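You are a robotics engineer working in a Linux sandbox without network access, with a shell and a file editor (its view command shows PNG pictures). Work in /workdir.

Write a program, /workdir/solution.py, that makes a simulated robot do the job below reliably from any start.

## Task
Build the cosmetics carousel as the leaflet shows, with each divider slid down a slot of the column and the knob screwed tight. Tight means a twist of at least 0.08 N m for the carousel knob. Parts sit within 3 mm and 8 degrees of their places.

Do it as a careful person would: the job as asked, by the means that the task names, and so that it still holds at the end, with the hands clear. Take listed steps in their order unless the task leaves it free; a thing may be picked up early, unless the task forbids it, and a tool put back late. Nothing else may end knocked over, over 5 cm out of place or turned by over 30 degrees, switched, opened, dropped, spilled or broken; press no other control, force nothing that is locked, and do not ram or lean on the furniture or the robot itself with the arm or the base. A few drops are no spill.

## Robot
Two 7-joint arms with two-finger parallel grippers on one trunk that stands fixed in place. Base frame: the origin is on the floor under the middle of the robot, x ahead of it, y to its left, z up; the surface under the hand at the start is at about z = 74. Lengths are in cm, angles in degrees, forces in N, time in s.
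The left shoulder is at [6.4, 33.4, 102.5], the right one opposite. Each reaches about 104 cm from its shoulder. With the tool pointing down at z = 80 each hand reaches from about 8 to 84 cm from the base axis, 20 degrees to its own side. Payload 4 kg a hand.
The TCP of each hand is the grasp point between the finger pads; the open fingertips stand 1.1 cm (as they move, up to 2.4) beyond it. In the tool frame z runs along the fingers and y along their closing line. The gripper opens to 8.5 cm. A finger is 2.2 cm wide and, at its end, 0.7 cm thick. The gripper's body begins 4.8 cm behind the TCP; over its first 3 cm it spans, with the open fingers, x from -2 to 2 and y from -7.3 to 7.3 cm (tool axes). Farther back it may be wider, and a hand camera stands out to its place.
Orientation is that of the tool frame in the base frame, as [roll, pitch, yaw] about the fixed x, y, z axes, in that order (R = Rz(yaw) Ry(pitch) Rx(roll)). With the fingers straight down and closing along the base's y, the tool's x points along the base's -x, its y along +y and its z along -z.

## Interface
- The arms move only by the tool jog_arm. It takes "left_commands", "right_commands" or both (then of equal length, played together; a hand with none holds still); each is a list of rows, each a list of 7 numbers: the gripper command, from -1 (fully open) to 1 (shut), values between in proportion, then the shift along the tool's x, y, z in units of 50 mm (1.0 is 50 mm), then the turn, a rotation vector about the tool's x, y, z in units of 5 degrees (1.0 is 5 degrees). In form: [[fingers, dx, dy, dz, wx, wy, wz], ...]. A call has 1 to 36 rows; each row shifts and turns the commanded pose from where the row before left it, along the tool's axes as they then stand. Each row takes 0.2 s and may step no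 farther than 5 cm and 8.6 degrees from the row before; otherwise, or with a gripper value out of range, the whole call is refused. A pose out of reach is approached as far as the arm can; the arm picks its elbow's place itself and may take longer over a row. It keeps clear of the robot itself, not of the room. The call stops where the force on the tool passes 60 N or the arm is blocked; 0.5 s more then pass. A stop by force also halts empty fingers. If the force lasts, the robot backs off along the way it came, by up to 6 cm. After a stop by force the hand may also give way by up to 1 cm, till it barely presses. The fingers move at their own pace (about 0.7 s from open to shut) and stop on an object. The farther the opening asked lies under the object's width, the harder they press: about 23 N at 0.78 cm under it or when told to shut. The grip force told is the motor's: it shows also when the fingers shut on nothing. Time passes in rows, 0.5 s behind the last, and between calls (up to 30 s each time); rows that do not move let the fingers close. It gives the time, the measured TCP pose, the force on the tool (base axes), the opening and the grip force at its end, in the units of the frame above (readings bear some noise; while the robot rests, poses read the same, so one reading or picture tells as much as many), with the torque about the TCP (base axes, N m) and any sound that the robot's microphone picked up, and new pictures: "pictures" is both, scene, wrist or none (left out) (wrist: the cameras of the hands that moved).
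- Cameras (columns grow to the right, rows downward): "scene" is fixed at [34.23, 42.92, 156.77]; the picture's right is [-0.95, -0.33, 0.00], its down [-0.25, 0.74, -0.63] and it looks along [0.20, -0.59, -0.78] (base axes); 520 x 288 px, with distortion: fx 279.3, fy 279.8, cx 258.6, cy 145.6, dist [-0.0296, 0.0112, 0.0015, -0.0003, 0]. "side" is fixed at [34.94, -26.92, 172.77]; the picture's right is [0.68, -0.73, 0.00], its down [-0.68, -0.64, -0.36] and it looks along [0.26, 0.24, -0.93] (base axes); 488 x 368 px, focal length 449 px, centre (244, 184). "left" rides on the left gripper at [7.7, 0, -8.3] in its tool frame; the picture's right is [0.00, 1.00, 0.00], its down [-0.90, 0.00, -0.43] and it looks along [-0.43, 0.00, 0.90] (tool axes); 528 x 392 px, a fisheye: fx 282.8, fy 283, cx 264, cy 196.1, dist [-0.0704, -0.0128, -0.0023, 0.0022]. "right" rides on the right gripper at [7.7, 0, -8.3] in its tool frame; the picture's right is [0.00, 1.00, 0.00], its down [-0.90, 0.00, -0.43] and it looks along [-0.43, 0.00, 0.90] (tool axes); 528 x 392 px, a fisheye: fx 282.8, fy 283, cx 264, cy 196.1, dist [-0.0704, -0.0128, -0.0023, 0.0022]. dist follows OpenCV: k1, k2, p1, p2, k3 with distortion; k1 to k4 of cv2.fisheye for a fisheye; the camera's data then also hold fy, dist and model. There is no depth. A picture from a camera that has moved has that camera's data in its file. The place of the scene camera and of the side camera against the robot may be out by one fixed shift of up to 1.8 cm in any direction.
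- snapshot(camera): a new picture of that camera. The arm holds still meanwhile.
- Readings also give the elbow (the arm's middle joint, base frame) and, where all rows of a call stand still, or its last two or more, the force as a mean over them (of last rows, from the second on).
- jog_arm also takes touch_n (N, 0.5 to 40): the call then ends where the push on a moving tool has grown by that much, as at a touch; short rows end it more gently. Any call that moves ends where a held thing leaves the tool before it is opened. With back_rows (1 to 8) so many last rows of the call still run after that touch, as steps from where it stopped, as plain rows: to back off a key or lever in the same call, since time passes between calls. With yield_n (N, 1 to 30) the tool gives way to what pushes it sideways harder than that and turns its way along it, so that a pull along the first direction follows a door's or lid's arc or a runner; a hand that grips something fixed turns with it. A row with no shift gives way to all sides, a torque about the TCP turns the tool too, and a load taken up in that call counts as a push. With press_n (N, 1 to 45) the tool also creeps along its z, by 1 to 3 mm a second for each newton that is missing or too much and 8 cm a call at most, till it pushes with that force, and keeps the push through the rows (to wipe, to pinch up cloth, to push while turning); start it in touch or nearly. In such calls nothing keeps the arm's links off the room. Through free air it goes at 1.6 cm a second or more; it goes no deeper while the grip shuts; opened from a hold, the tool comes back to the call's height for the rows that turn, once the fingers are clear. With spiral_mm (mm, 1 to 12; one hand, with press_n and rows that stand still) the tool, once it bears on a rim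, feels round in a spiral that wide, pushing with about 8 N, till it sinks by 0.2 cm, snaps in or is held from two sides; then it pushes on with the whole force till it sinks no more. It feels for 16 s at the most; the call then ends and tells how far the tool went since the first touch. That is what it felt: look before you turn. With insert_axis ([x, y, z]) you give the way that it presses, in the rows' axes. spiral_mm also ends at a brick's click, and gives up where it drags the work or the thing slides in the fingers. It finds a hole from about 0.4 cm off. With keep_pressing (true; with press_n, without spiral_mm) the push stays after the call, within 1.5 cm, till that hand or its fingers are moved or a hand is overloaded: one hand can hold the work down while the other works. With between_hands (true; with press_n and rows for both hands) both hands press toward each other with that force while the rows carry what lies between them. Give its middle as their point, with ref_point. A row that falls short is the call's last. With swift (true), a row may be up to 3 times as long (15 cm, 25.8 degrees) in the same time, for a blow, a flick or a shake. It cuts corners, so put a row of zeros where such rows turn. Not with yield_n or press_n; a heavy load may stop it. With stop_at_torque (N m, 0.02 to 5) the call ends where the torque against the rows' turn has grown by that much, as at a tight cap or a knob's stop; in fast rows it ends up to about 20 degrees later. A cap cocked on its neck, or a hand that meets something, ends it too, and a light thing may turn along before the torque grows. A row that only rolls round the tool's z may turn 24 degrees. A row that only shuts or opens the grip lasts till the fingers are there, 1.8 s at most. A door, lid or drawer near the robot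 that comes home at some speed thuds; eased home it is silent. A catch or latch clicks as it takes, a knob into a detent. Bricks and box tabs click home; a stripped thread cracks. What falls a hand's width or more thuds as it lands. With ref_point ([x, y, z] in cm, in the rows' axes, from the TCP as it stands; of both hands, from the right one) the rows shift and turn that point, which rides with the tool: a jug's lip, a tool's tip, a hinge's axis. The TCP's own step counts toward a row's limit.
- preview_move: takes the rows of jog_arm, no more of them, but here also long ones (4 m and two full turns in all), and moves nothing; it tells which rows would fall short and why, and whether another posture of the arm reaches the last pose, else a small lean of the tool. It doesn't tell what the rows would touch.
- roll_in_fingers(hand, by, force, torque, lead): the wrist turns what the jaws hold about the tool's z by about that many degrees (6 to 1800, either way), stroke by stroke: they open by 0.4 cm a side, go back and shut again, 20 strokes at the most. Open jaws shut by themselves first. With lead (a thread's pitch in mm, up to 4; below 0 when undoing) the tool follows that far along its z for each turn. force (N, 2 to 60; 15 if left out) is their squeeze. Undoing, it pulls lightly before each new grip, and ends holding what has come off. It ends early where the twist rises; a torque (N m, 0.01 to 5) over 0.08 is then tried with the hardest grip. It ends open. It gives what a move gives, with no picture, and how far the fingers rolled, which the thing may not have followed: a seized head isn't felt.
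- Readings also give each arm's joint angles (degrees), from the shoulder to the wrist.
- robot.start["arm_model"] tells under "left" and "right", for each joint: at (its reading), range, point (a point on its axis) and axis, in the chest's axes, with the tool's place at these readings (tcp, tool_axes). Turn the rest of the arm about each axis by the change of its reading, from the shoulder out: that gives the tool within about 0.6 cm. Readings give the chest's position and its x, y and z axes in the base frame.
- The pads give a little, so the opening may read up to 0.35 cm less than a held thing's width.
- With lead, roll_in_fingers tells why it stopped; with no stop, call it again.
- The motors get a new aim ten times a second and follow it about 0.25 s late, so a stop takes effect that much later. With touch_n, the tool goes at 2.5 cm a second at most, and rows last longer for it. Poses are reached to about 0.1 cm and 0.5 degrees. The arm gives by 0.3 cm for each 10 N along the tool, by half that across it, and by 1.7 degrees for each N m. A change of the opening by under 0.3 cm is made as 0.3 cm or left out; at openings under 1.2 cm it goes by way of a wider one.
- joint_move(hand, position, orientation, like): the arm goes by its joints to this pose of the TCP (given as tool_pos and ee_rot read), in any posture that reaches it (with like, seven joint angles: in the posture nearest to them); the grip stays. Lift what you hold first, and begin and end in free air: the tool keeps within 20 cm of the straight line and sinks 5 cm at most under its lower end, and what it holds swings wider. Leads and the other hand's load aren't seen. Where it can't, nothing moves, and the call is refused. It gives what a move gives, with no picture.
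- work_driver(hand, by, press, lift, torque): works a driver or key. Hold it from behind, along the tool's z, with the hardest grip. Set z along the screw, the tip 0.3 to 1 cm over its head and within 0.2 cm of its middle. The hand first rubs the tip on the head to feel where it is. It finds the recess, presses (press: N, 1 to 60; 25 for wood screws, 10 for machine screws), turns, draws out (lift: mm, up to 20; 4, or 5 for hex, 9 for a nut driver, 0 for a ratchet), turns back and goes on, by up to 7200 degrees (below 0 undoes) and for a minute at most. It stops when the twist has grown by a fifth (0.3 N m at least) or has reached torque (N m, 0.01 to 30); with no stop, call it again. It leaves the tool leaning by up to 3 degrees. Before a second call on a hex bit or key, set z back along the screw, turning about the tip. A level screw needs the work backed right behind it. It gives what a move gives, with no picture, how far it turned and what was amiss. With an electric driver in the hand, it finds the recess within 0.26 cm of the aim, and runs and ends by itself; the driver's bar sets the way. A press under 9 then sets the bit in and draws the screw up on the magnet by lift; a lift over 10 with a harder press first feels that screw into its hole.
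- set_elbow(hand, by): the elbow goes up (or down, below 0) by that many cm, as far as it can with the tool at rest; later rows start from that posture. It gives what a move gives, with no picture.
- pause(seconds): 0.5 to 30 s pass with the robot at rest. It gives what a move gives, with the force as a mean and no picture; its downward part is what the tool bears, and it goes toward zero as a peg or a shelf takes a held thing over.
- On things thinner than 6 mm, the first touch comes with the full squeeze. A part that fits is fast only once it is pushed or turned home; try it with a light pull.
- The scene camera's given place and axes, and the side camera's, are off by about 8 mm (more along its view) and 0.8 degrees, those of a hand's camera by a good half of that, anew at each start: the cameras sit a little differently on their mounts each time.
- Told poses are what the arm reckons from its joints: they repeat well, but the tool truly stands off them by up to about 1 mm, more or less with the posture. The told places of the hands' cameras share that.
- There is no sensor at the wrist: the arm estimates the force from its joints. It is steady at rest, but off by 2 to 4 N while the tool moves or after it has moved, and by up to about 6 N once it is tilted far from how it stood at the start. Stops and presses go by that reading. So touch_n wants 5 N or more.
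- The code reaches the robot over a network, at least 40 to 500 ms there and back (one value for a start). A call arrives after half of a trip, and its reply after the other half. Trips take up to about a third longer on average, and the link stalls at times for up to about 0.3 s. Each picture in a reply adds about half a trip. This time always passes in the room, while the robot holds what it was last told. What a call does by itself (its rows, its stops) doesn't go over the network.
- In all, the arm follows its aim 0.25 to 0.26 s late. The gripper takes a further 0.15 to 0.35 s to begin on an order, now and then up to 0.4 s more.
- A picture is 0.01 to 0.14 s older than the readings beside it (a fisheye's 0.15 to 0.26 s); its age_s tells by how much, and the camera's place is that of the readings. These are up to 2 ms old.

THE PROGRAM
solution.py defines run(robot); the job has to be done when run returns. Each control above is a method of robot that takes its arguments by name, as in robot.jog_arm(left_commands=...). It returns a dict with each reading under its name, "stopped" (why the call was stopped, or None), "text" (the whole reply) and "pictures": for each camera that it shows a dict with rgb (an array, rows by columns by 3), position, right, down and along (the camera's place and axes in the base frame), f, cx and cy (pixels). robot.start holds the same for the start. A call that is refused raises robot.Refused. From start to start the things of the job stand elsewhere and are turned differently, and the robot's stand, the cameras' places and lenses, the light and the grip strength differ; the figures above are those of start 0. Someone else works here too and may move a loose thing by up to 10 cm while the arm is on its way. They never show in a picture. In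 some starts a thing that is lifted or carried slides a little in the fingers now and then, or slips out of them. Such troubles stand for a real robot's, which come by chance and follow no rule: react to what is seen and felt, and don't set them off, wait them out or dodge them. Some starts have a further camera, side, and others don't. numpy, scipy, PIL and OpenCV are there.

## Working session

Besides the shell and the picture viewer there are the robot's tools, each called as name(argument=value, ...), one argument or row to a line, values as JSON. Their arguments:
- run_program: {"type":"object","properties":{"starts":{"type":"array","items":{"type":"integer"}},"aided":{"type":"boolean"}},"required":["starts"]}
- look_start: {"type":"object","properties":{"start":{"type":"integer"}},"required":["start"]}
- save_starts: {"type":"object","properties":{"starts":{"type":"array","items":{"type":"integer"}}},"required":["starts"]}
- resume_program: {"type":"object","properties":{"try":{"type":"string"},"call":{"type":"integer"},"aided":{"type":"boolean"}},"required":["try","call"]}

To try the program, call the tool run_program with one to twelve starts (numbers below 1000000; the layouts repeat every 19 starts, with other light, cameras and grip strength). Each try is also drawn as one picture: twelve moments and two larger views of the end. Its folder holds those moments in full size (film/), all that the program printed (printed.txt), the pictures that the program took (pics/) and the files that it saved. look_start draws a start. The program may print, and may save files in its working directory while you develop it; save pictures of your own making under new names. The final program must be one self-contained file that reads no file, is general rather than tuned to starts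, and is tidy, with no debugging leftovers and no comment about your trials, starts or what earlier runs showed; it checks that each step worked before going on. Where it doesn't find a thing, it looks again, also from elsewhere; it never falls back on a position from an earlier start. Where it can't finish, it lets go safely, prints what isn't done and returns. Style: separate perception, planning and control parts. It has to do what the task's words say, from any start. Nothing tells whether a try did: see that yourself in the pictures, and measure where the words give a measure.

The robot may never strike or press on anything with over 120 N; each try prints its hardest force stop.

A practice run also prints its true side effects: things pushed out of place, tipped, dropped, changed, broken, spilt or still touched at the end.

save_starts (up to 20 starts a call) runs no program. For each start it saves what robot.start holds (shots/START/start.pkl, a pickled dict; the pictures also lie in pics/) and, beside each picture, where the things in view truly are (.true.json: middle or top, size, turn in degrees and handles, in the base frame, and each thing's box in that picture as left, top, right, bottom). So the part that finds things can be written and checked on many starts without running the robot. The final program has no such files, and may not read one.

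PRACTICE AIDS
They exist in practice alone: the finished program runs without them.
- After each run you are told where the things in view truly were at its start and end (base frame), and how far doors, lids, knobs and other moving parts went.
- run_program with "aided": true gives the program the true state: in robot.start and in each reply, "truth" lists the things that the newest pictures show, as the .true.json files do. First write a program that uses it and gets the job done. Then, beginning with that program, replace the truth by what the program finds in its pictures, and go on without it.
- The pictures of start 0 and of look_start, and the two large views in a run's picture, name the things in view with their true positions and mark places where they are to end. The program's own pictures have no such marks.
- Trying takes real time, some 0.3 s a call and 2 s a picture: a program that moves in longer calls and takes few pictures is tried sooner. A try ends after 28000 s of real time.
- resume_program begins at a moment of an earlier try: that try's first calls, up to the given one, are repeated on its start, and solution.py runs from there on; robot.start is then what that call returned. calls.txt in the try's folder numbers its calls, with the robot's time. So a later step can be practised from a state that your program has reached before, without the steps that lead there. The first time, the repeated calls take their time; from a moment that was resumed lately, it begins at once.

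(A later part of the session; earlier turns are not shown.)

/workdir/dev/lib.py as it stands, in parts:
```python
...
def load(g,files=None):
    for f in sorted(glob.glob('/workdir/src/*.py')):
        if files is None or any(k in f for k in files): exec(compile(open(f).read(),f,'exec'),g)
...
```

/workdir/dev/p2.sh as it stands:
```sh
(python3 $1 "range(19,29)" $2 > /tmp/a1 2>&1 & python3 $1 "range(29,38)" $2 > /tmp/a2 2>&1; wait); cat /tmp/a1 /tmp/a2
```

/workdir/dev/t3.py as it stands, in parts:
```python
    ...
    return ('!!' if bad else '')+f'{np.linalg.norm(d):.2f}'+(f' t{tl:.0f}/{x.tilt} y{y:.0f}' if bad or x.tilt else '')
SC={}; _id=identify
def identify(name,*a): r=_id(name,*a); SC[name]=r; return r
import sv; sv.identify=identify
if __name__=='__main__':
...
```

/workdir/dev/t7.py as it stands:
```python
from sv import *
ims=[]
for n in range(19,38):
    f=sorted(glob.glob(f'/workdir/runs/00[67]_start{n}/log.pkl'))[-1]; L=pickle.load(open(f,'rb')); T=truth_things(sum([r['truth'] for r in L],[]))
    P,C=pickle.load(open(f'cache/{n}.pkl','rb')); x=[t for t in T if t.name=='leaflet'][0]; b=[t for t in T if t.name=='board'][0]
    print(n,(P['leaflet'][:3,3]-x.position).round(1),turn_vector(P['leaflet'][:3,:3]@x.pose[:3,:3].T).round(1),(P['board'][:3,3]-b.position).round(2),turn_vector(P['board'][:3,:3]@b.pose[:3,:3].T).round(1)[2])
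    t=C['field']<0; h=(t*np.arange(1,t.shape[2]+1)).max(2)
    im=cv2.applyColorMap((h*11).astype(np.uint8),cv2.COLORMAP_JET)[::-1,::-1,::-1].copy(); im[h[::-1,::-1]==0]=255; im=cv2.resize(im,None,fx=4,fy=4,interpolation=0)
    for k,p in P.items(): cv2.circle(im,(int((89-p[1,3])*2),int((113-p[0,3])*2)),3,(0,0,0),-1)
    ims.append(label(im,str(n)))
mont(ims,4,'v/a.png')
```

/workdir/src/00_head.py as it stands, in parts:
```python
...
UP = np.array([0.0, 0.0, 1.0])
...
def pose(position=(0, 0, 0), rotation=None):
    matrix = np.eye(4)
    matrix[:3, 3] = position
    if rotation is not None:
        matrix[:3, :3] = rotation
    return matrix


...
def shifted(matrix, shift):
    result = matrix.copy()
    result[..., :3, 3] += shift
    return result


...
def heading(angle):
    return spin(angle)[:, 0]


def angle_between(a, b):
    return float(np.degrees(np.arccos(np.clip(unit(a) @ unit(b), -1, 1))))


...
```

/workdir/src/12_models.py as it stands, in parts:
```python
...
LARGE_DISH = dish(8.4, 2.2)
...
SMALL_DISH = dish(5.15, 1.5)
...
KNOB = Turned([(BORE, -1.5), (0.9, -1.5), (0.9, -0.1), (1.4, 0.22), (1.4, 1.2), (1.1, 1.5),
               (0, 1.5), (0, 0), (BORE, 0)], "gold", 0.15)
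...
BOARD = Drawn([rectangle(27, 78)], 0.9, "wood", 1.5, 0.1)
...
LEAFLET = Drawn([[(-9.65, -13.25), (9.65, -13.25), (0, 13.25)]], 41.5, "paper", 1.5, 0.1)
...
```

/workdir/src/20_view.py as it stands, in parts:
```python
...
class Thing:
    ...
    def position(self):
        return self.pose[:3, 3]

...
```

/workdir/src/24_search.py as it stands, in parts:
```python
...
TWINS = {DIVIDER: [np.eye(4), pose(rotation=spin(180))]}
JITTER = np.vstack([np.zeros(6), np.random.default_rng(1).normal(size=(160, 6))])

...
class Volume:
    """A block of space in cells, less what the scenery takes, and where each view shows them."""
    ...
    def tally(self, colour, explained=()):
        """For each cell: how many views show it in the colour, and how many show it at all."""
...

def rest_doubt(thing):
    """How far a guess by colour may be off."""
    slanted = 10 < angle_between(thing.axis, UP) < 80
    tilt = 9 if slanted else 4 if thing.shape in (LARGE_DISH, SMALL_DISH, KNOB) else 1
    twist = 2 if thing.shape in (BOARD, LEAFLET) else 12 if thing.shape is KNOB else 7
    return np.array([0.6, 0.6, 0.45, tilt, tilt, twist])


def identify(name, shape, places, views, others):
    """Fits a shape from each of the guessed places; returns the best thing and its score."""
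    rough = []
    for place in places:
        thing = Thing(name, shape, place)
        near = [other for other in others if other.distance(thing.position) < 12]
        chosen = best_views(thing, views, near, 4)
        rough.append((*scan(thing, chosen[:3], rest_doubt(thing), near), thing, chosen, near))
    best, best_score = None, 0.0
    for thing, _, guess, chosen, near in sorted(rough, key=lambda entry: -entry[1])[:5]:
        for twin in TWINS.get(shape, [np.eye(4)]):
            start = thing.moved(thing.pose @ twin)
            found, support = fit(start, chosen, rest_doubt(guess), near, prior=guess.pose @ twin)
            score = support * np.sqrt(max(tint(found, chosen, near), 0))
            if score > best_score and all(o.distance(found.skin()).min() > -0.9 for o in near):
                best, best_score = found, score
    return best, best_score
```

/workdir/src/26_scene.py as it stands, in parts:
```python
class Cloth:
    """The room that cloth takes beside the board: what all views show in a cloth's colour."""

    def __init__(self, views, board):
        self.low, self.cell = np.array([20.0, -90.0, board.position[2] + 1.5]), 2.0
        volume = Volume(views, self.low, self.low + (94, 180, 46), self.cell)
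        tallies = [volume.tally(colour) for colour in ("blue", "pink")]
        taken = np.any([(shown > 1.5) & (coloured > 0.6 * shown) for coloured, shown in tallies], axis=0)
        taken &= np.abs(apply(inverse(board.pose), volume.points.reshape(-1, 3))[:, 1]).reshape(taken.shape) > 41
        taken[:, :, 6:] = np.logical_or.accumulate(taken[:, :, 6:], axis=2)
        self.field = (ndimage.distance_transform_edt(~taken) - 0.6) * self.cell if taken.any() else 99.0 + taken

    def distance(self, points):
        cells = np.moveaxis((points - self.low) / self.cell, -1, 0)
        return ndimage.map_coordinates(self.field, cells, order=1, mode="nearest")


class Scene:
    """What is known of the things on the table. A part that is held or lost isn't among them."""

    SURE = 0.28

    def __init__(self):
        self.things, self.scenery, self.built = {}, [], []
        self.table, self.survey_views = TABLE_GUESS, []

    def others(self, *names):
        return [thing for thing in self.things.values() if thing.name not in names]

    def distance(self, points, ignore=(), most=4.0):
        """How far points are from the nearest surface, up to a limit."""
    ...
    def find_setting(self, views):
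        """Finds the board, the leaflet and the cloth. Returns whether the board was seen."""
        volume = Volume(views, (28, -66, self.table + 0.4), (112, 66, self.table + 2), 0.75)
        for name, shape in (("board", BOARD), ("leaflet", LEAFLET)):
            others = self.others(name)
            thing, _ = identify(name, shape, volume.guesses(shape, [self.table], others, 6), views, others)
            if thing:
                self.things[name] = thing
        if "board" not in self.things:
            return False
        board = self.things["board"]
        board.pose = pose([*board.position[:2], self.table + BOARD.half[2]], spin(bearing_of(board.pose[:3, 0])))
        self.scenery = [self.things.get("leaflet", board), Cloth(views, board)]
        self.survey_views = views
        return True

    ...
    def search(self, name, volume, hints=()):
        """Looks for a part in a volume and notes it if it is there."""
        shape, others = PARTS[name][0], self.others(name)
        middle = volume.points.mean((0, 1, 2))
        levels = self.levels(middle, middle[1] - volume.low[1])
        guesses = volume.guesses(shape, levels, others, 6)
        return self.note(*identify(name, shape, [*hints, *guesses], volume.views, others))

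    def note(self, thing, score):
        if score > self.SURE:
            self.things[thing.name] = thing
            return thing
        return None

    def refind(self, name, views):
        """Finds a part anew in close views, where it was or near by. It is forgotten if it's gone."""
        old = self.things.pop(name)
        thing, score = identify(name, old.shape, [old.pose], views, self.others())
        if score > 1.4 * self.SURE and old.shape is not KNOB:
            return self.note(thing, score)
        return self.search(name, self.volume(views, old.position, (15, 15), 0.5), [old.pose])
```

View /workdir/v/a.png

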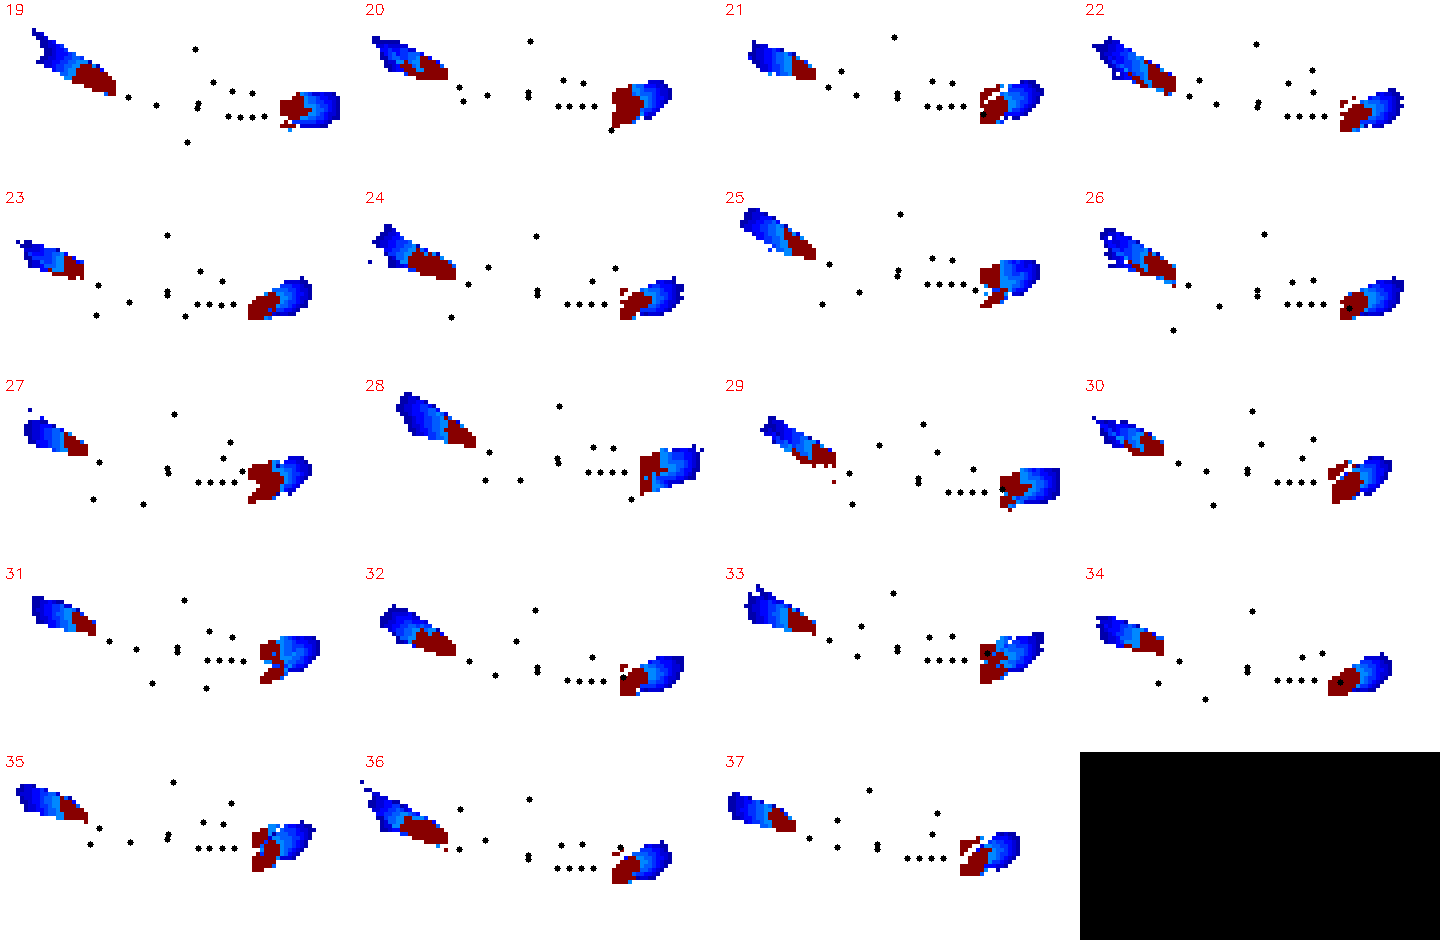

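```bash
cd /workdir && python3 - <<'E'
p='src/26_scene.py'; s=open(p).read()
a=s.index('class Cloth'); b=s.index('    def distance(self, points):\n        cells')
s=s[:a]+'''class Cloth:
    """The room that cloth takes beside the board: from where the views agree on a cloth's colour
    at the table, upward as far as they don't show anything else."""

    def __init__(self, views, board):
        self.low, self.cell = np.array([20.0, -90.0, board.position[2] + 1.0]), 1.5
        volume = Volume(views, self.low, self.low + (94, 180, 46), self.cell)
        (blue, shown), (pink, _) = volume.tally("blue"), volume.tally("pink")
        taken = np.maximum(blue, pink) >= 0.55 * shown - 0.1
        beside = np.abs((volume.points[:, :, 0] - board.position) @ board.pose[:3, 1]) > BOARD.half[1]
        taken[:, :, 0] = ndimage.binary_opening(taken[:, :, 0] & (shown[:, :, 0] > 1.5) & beside)
        taken = np.logical_and.accumulate(taken, axis=2)
        self.field = (ndimage.distance_transform_edt(~taken) - 0.6) * self.cell if taken.any() else 99.0 + taken

'''+s[b:]
s=s.replace('''    SURE = 0.28
''','''    LIKELY, SURE = 0.15, 0.4
''').replace('score > self.SURE:\n            self.things','score > self.LIKELY:\n            self.things').replace('1.4 * self.SURE','self.SURE')
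open(p,'w').write(s)
p='src/24_search.py'; s=open(p).read()
a=s.index('def rest_doubt'); b=s.index('def identify')
s=s[:a]+'''def rest_doubt(thing):
    """How far a guess by colour may be off."""
    if thing.shape in (BOARD, LEAFLET):
        return np.array([1.2, 1.2, 0.02, 0.02, 0.02, 2])
    slanted = 10 < angle_between(thing.axis, UP) < 80
    tilt = 9 if slanted else 4 if thing.shape in (LARGE_DISH, SMALL_DISH, KNOB) else 1
    return np.array([0.6, 0.6, 0.45, tilt, tilt, 12 if thing.shape is KNOB else 7])


'''+s[b:]
open(p,'w').write(s)
E
sh dev/p2.sh dev/t3.py; sed -i 's/fx=4,fy=4/fx=3,fy=3/; s/h\*11/h*8/' dev/t7.py; python3 dev/t7.py
```

```text
19 8 footz -0.10 col 0.33 0.16 t90/90 y0
20 8 footz -0.05 
21 8 footz -0.07 
22 8 footz 0.03 boa 0.29 0.21
23 8 footz -0.12 
24 8 footz -0.10 kno 0.28 !!1.01 t177/90 y0
25 8 footz -0.06 
26 8 footz -0.12 
27 7 footz 0.12 
28 8 footz 0.07 boa 0.31 0.09
29 8 footz -0.18 div 0.30 0.37
30 8 footz -0.07 
31 7 footz 0.07 lea 0.09 !!4.04 t0/0 y-2
32 8 footz -0.05 kno 0.23 !!0.55 t177/73 y0
33 8 footz -0.00 div 0.20 !!1.69 t1/0 y-1
34 8 footz -0.07 kno 0.34 !!0.07 t8/0 y0
35 8 footz -0.10 
36 8 footz -0.09 
37 7 footz 0.03 kno 0.25 !!0.27 t172/0 y0
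19 [ 0.1  0.2 -0.1] [-0.   0.  -0.1] [-0.13  0.06  0.  ] 0.0
20 [ 0.2 -0.3 -0.1] [0. 0. 0.] [-0.02 -0.06  0.  ] 0.0
21 [ 0.2  0.4 -0.1] [-0.   0.  -0.4] [-0.11  0.1   0.  ] -0.0
22 [ 0.5 -0.1 -0.1] [0.  0.  0.5] [ 0.21 -0.04  0.  ] 0.1
23 [ 0.2  0.1 -0.1] [-0.  0.  0.] [-0.08  0.11  0.  ] 0.0
24 [ 0.3 -0.1 -0. ] [-0.   0.  -0.1] [0.03 0.03 0.  ] 0.1
25 [ 0.3 -0.2 -0.1] [ 0.  -0.   0.1] [-0.01 -0.02  0.  ] 0.0
26 [ 0.2 -0.  -0. ] [-0.   0.   0.5] [-0.02  0.13  0.  ] 0.1
27 [ 0.2 -0.2 -0.1] [0.  0.  0.7] [-0.05 -0.01  0.  ] 0.1
28 [ 0.4  0.  -0. ] [-0.   0.  -0.4] [ 0.09 -0.02  0.  ] -0.1
29 [ 0.2 -0.4 -0.1] [ 0.  0. -0.] [-0.03 -0.32  0.  ] 0.1
30 [ 0.3  0.3 -0.1] [-0.   0.   0.6] [-0.02  0.07  0.  ] 0.2
31 [-3.9 -0.9 -0.1] [ 0.   0.  -1.9] [-0.12  0.19  0.  ] 0.0
32 [ 0.1  0.1 -0.1] [-0.   0.  -0.2] [-0.1   0.02  0.  ] 0.0
33 [ 0.4  0.2 -0. ] [-0.   0.   0.3] [-0.02  0.01  0.  ] 0.1
34 [ 0.2  0.3 -0.1] [-0.   0.  -0.4] [-0.11  0.03  0.  ] 0.1
35 [ 0.3 -0.3 -0.1] [-0.  -0.   0.4] [ 0.02 -0.03  0.  ] -0.0
36 [ 0.3 -0.1 -0.1] [ 0.   0.  -0.3] [-0.01 -0.09  0.  ] 0.0
37 [ 0.4 -0.  -0.1] [-0.   0.   0.4] [-0.01  0.03  0.  ] -0.0
```

View /workdir/v/a.png

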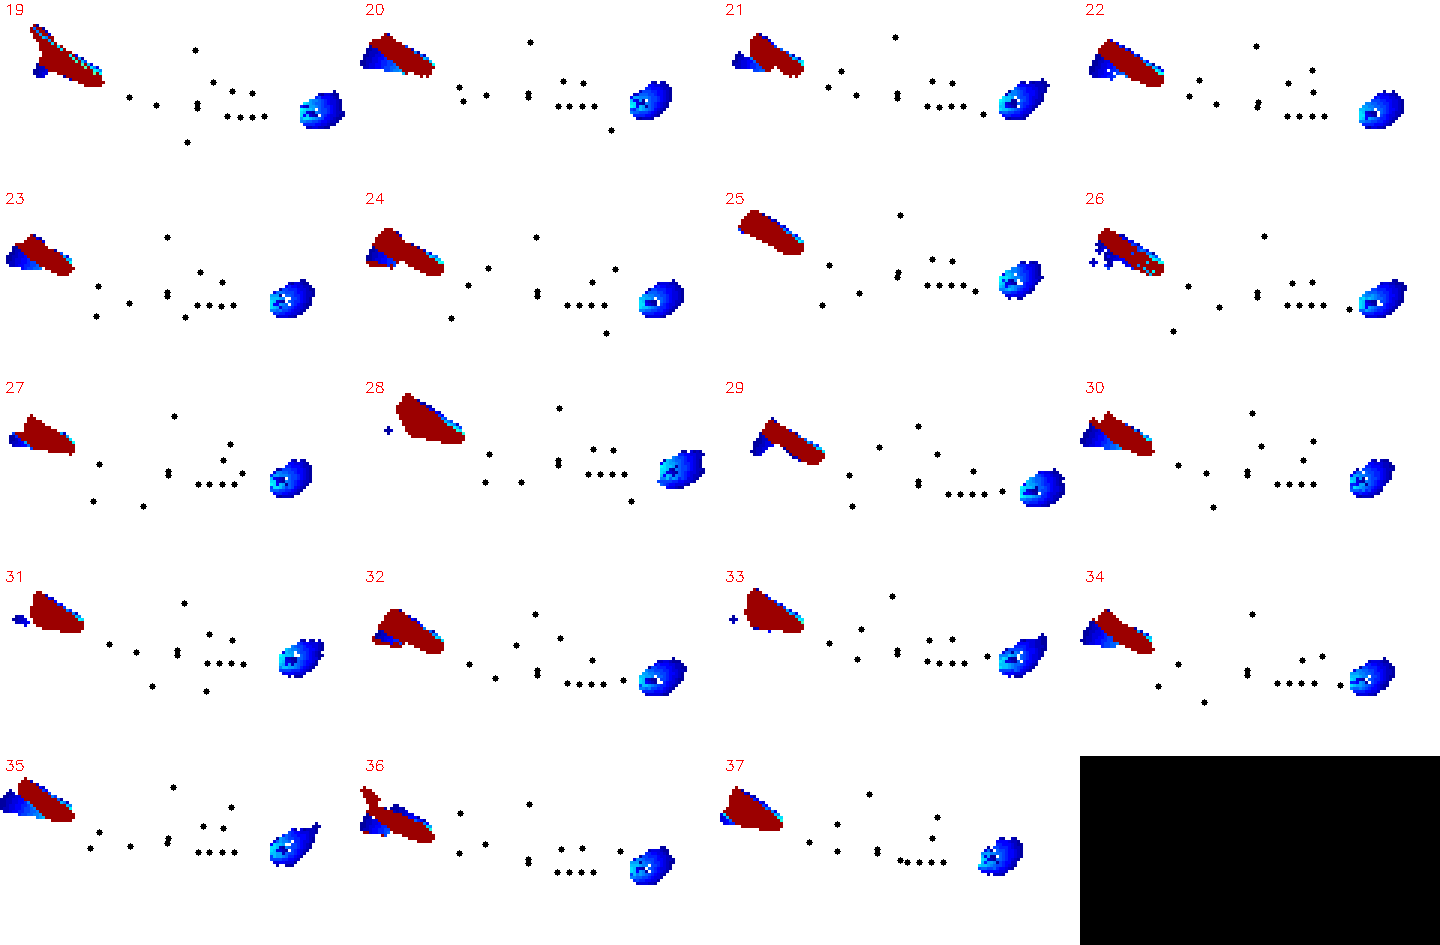

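```bash
cd /workdir && python3 - <<'E'
p='src/24_search.py'; s=open(p).read()
s=s.rstrip()+'''


def pursue(name, shape, places, views, others):
    """Like identify, but a doubtful find is tried again from poses round about it."""
    thing, score = identify(name, shape, places, views, others)
    if thing and score < SURE:
        steps = 2.4 * rest_doubt(thing)[0] * np.array([heading(angle) for angle in range(0, 360, 90)])
        second = identify(name, shape, [shifted(thing.pose, step) for step in steps], views, others)
        return max((thing, score), second, key=lambda find: find[1])
    return thing, score


'''
s=s.replace('JITTER =','LIKELY, SURE = 0.15, 0.4\nJITTER =')
open(p,'w').write(s)
p='src/26_scene.py'; s=open(p).read()
s=s.replace('''    LIKELY, SURE = 0.15, 0.4

''','').replace('self.LIKELY','LIKELY').replace('self.SURE','SURE').replace('thing, _ = identify(','thing, _ = pursue(').replace('self.note(*identify(','self.note(*pursue(')
open(p,'w').write(s)
E
sed -i 's/_id=identify/_id=pursue/; s/^def identify/def pursue/; s/sv.identify=identify/sv.pursue=pursue/' dev/t3.py; sh dev/p2.sh dev/t3.py
python3 - <<'E'
import pickle,numpy as np
st=pickle.load(open('/workdir/shots/0/start.pkl','rb'))
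for h in('left','right'):
    m=st['arm_model'][h]; print(h,{k:(np.round(v,1).tolist() if k!='tool_axes' else '') for k,v in m.items() if k in('range','at','point')})
E
```

```text
19 9 footz -0.10 col 0.33 0.17 t90/90 y0
20 8 footz -0.05 
21 8 footz -0.07 
22 9 footz 0.03 
23 9 footz -0.13 
24 9 footz -0.10 kno 0.29 !!0.86 t175/90 y0
25 9 footz -0.07 
26 9 footz -0.12 
27 8 footz 0.12 
28 8 footz 0.06 boa 0.32 0.09
29 10 footz -0.21 div 0.32 0.46
30 9 footz -0.07 
31 9 footz 0.07 
32 9 footz -0.05 kno 0.23 !!0.55 t177/73 y0
33 9 footz -0.00 
34 10 footz -0.07 kno 0.34 !!0.08 t8/0 y0
35 9 footz -0.10 
36 8 footz -0.09 
37 8 footz 0.03 kno 0.26 !!0.29 t171/0 y0
left {'at': [42.3, 20.9, -3.8, 87.8, 1.5, 71.2, 133.7], 'range': [[-175.0, 175.0], [-126.0, 126.0], [-175.0, 175.0], [2.0, 145.0], [-175.0, 175.0], [-117.0, 117.0], [-175.0, 175.0]], 'point': [[6.0, 33.0, -12.8], [6.4, 33.4, 0.0], [12.4, 28.8, 19.6], [17.4, 23.3, 39.3], [30.6, 8.6, 32.7], [37.6, 1.4, 29.3], [37.6, 1.3, 12.5]]}
right {'at': [31.5, 22.1, 66.0, 88.8, -20.3, 82.2, -144.3], 'range': [[-175.0, 175.0], [-126.0, 126.0], [-175.0, 175.0], [2.0, 145.0], [-175.0, 175.0], [-117.0, 117.0], [-175.0, 175.0]], 'point': [[6.0, -33.0, -12.8], [6.3, -33.5, 0.0], [13.4, -29.9, 19.5], [20.4, -25.2, 38.8], [37.6, -36.8, 35.8], [46.1, -42.9, 34.3], [46.1, -42.9, 17.6]]}
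```

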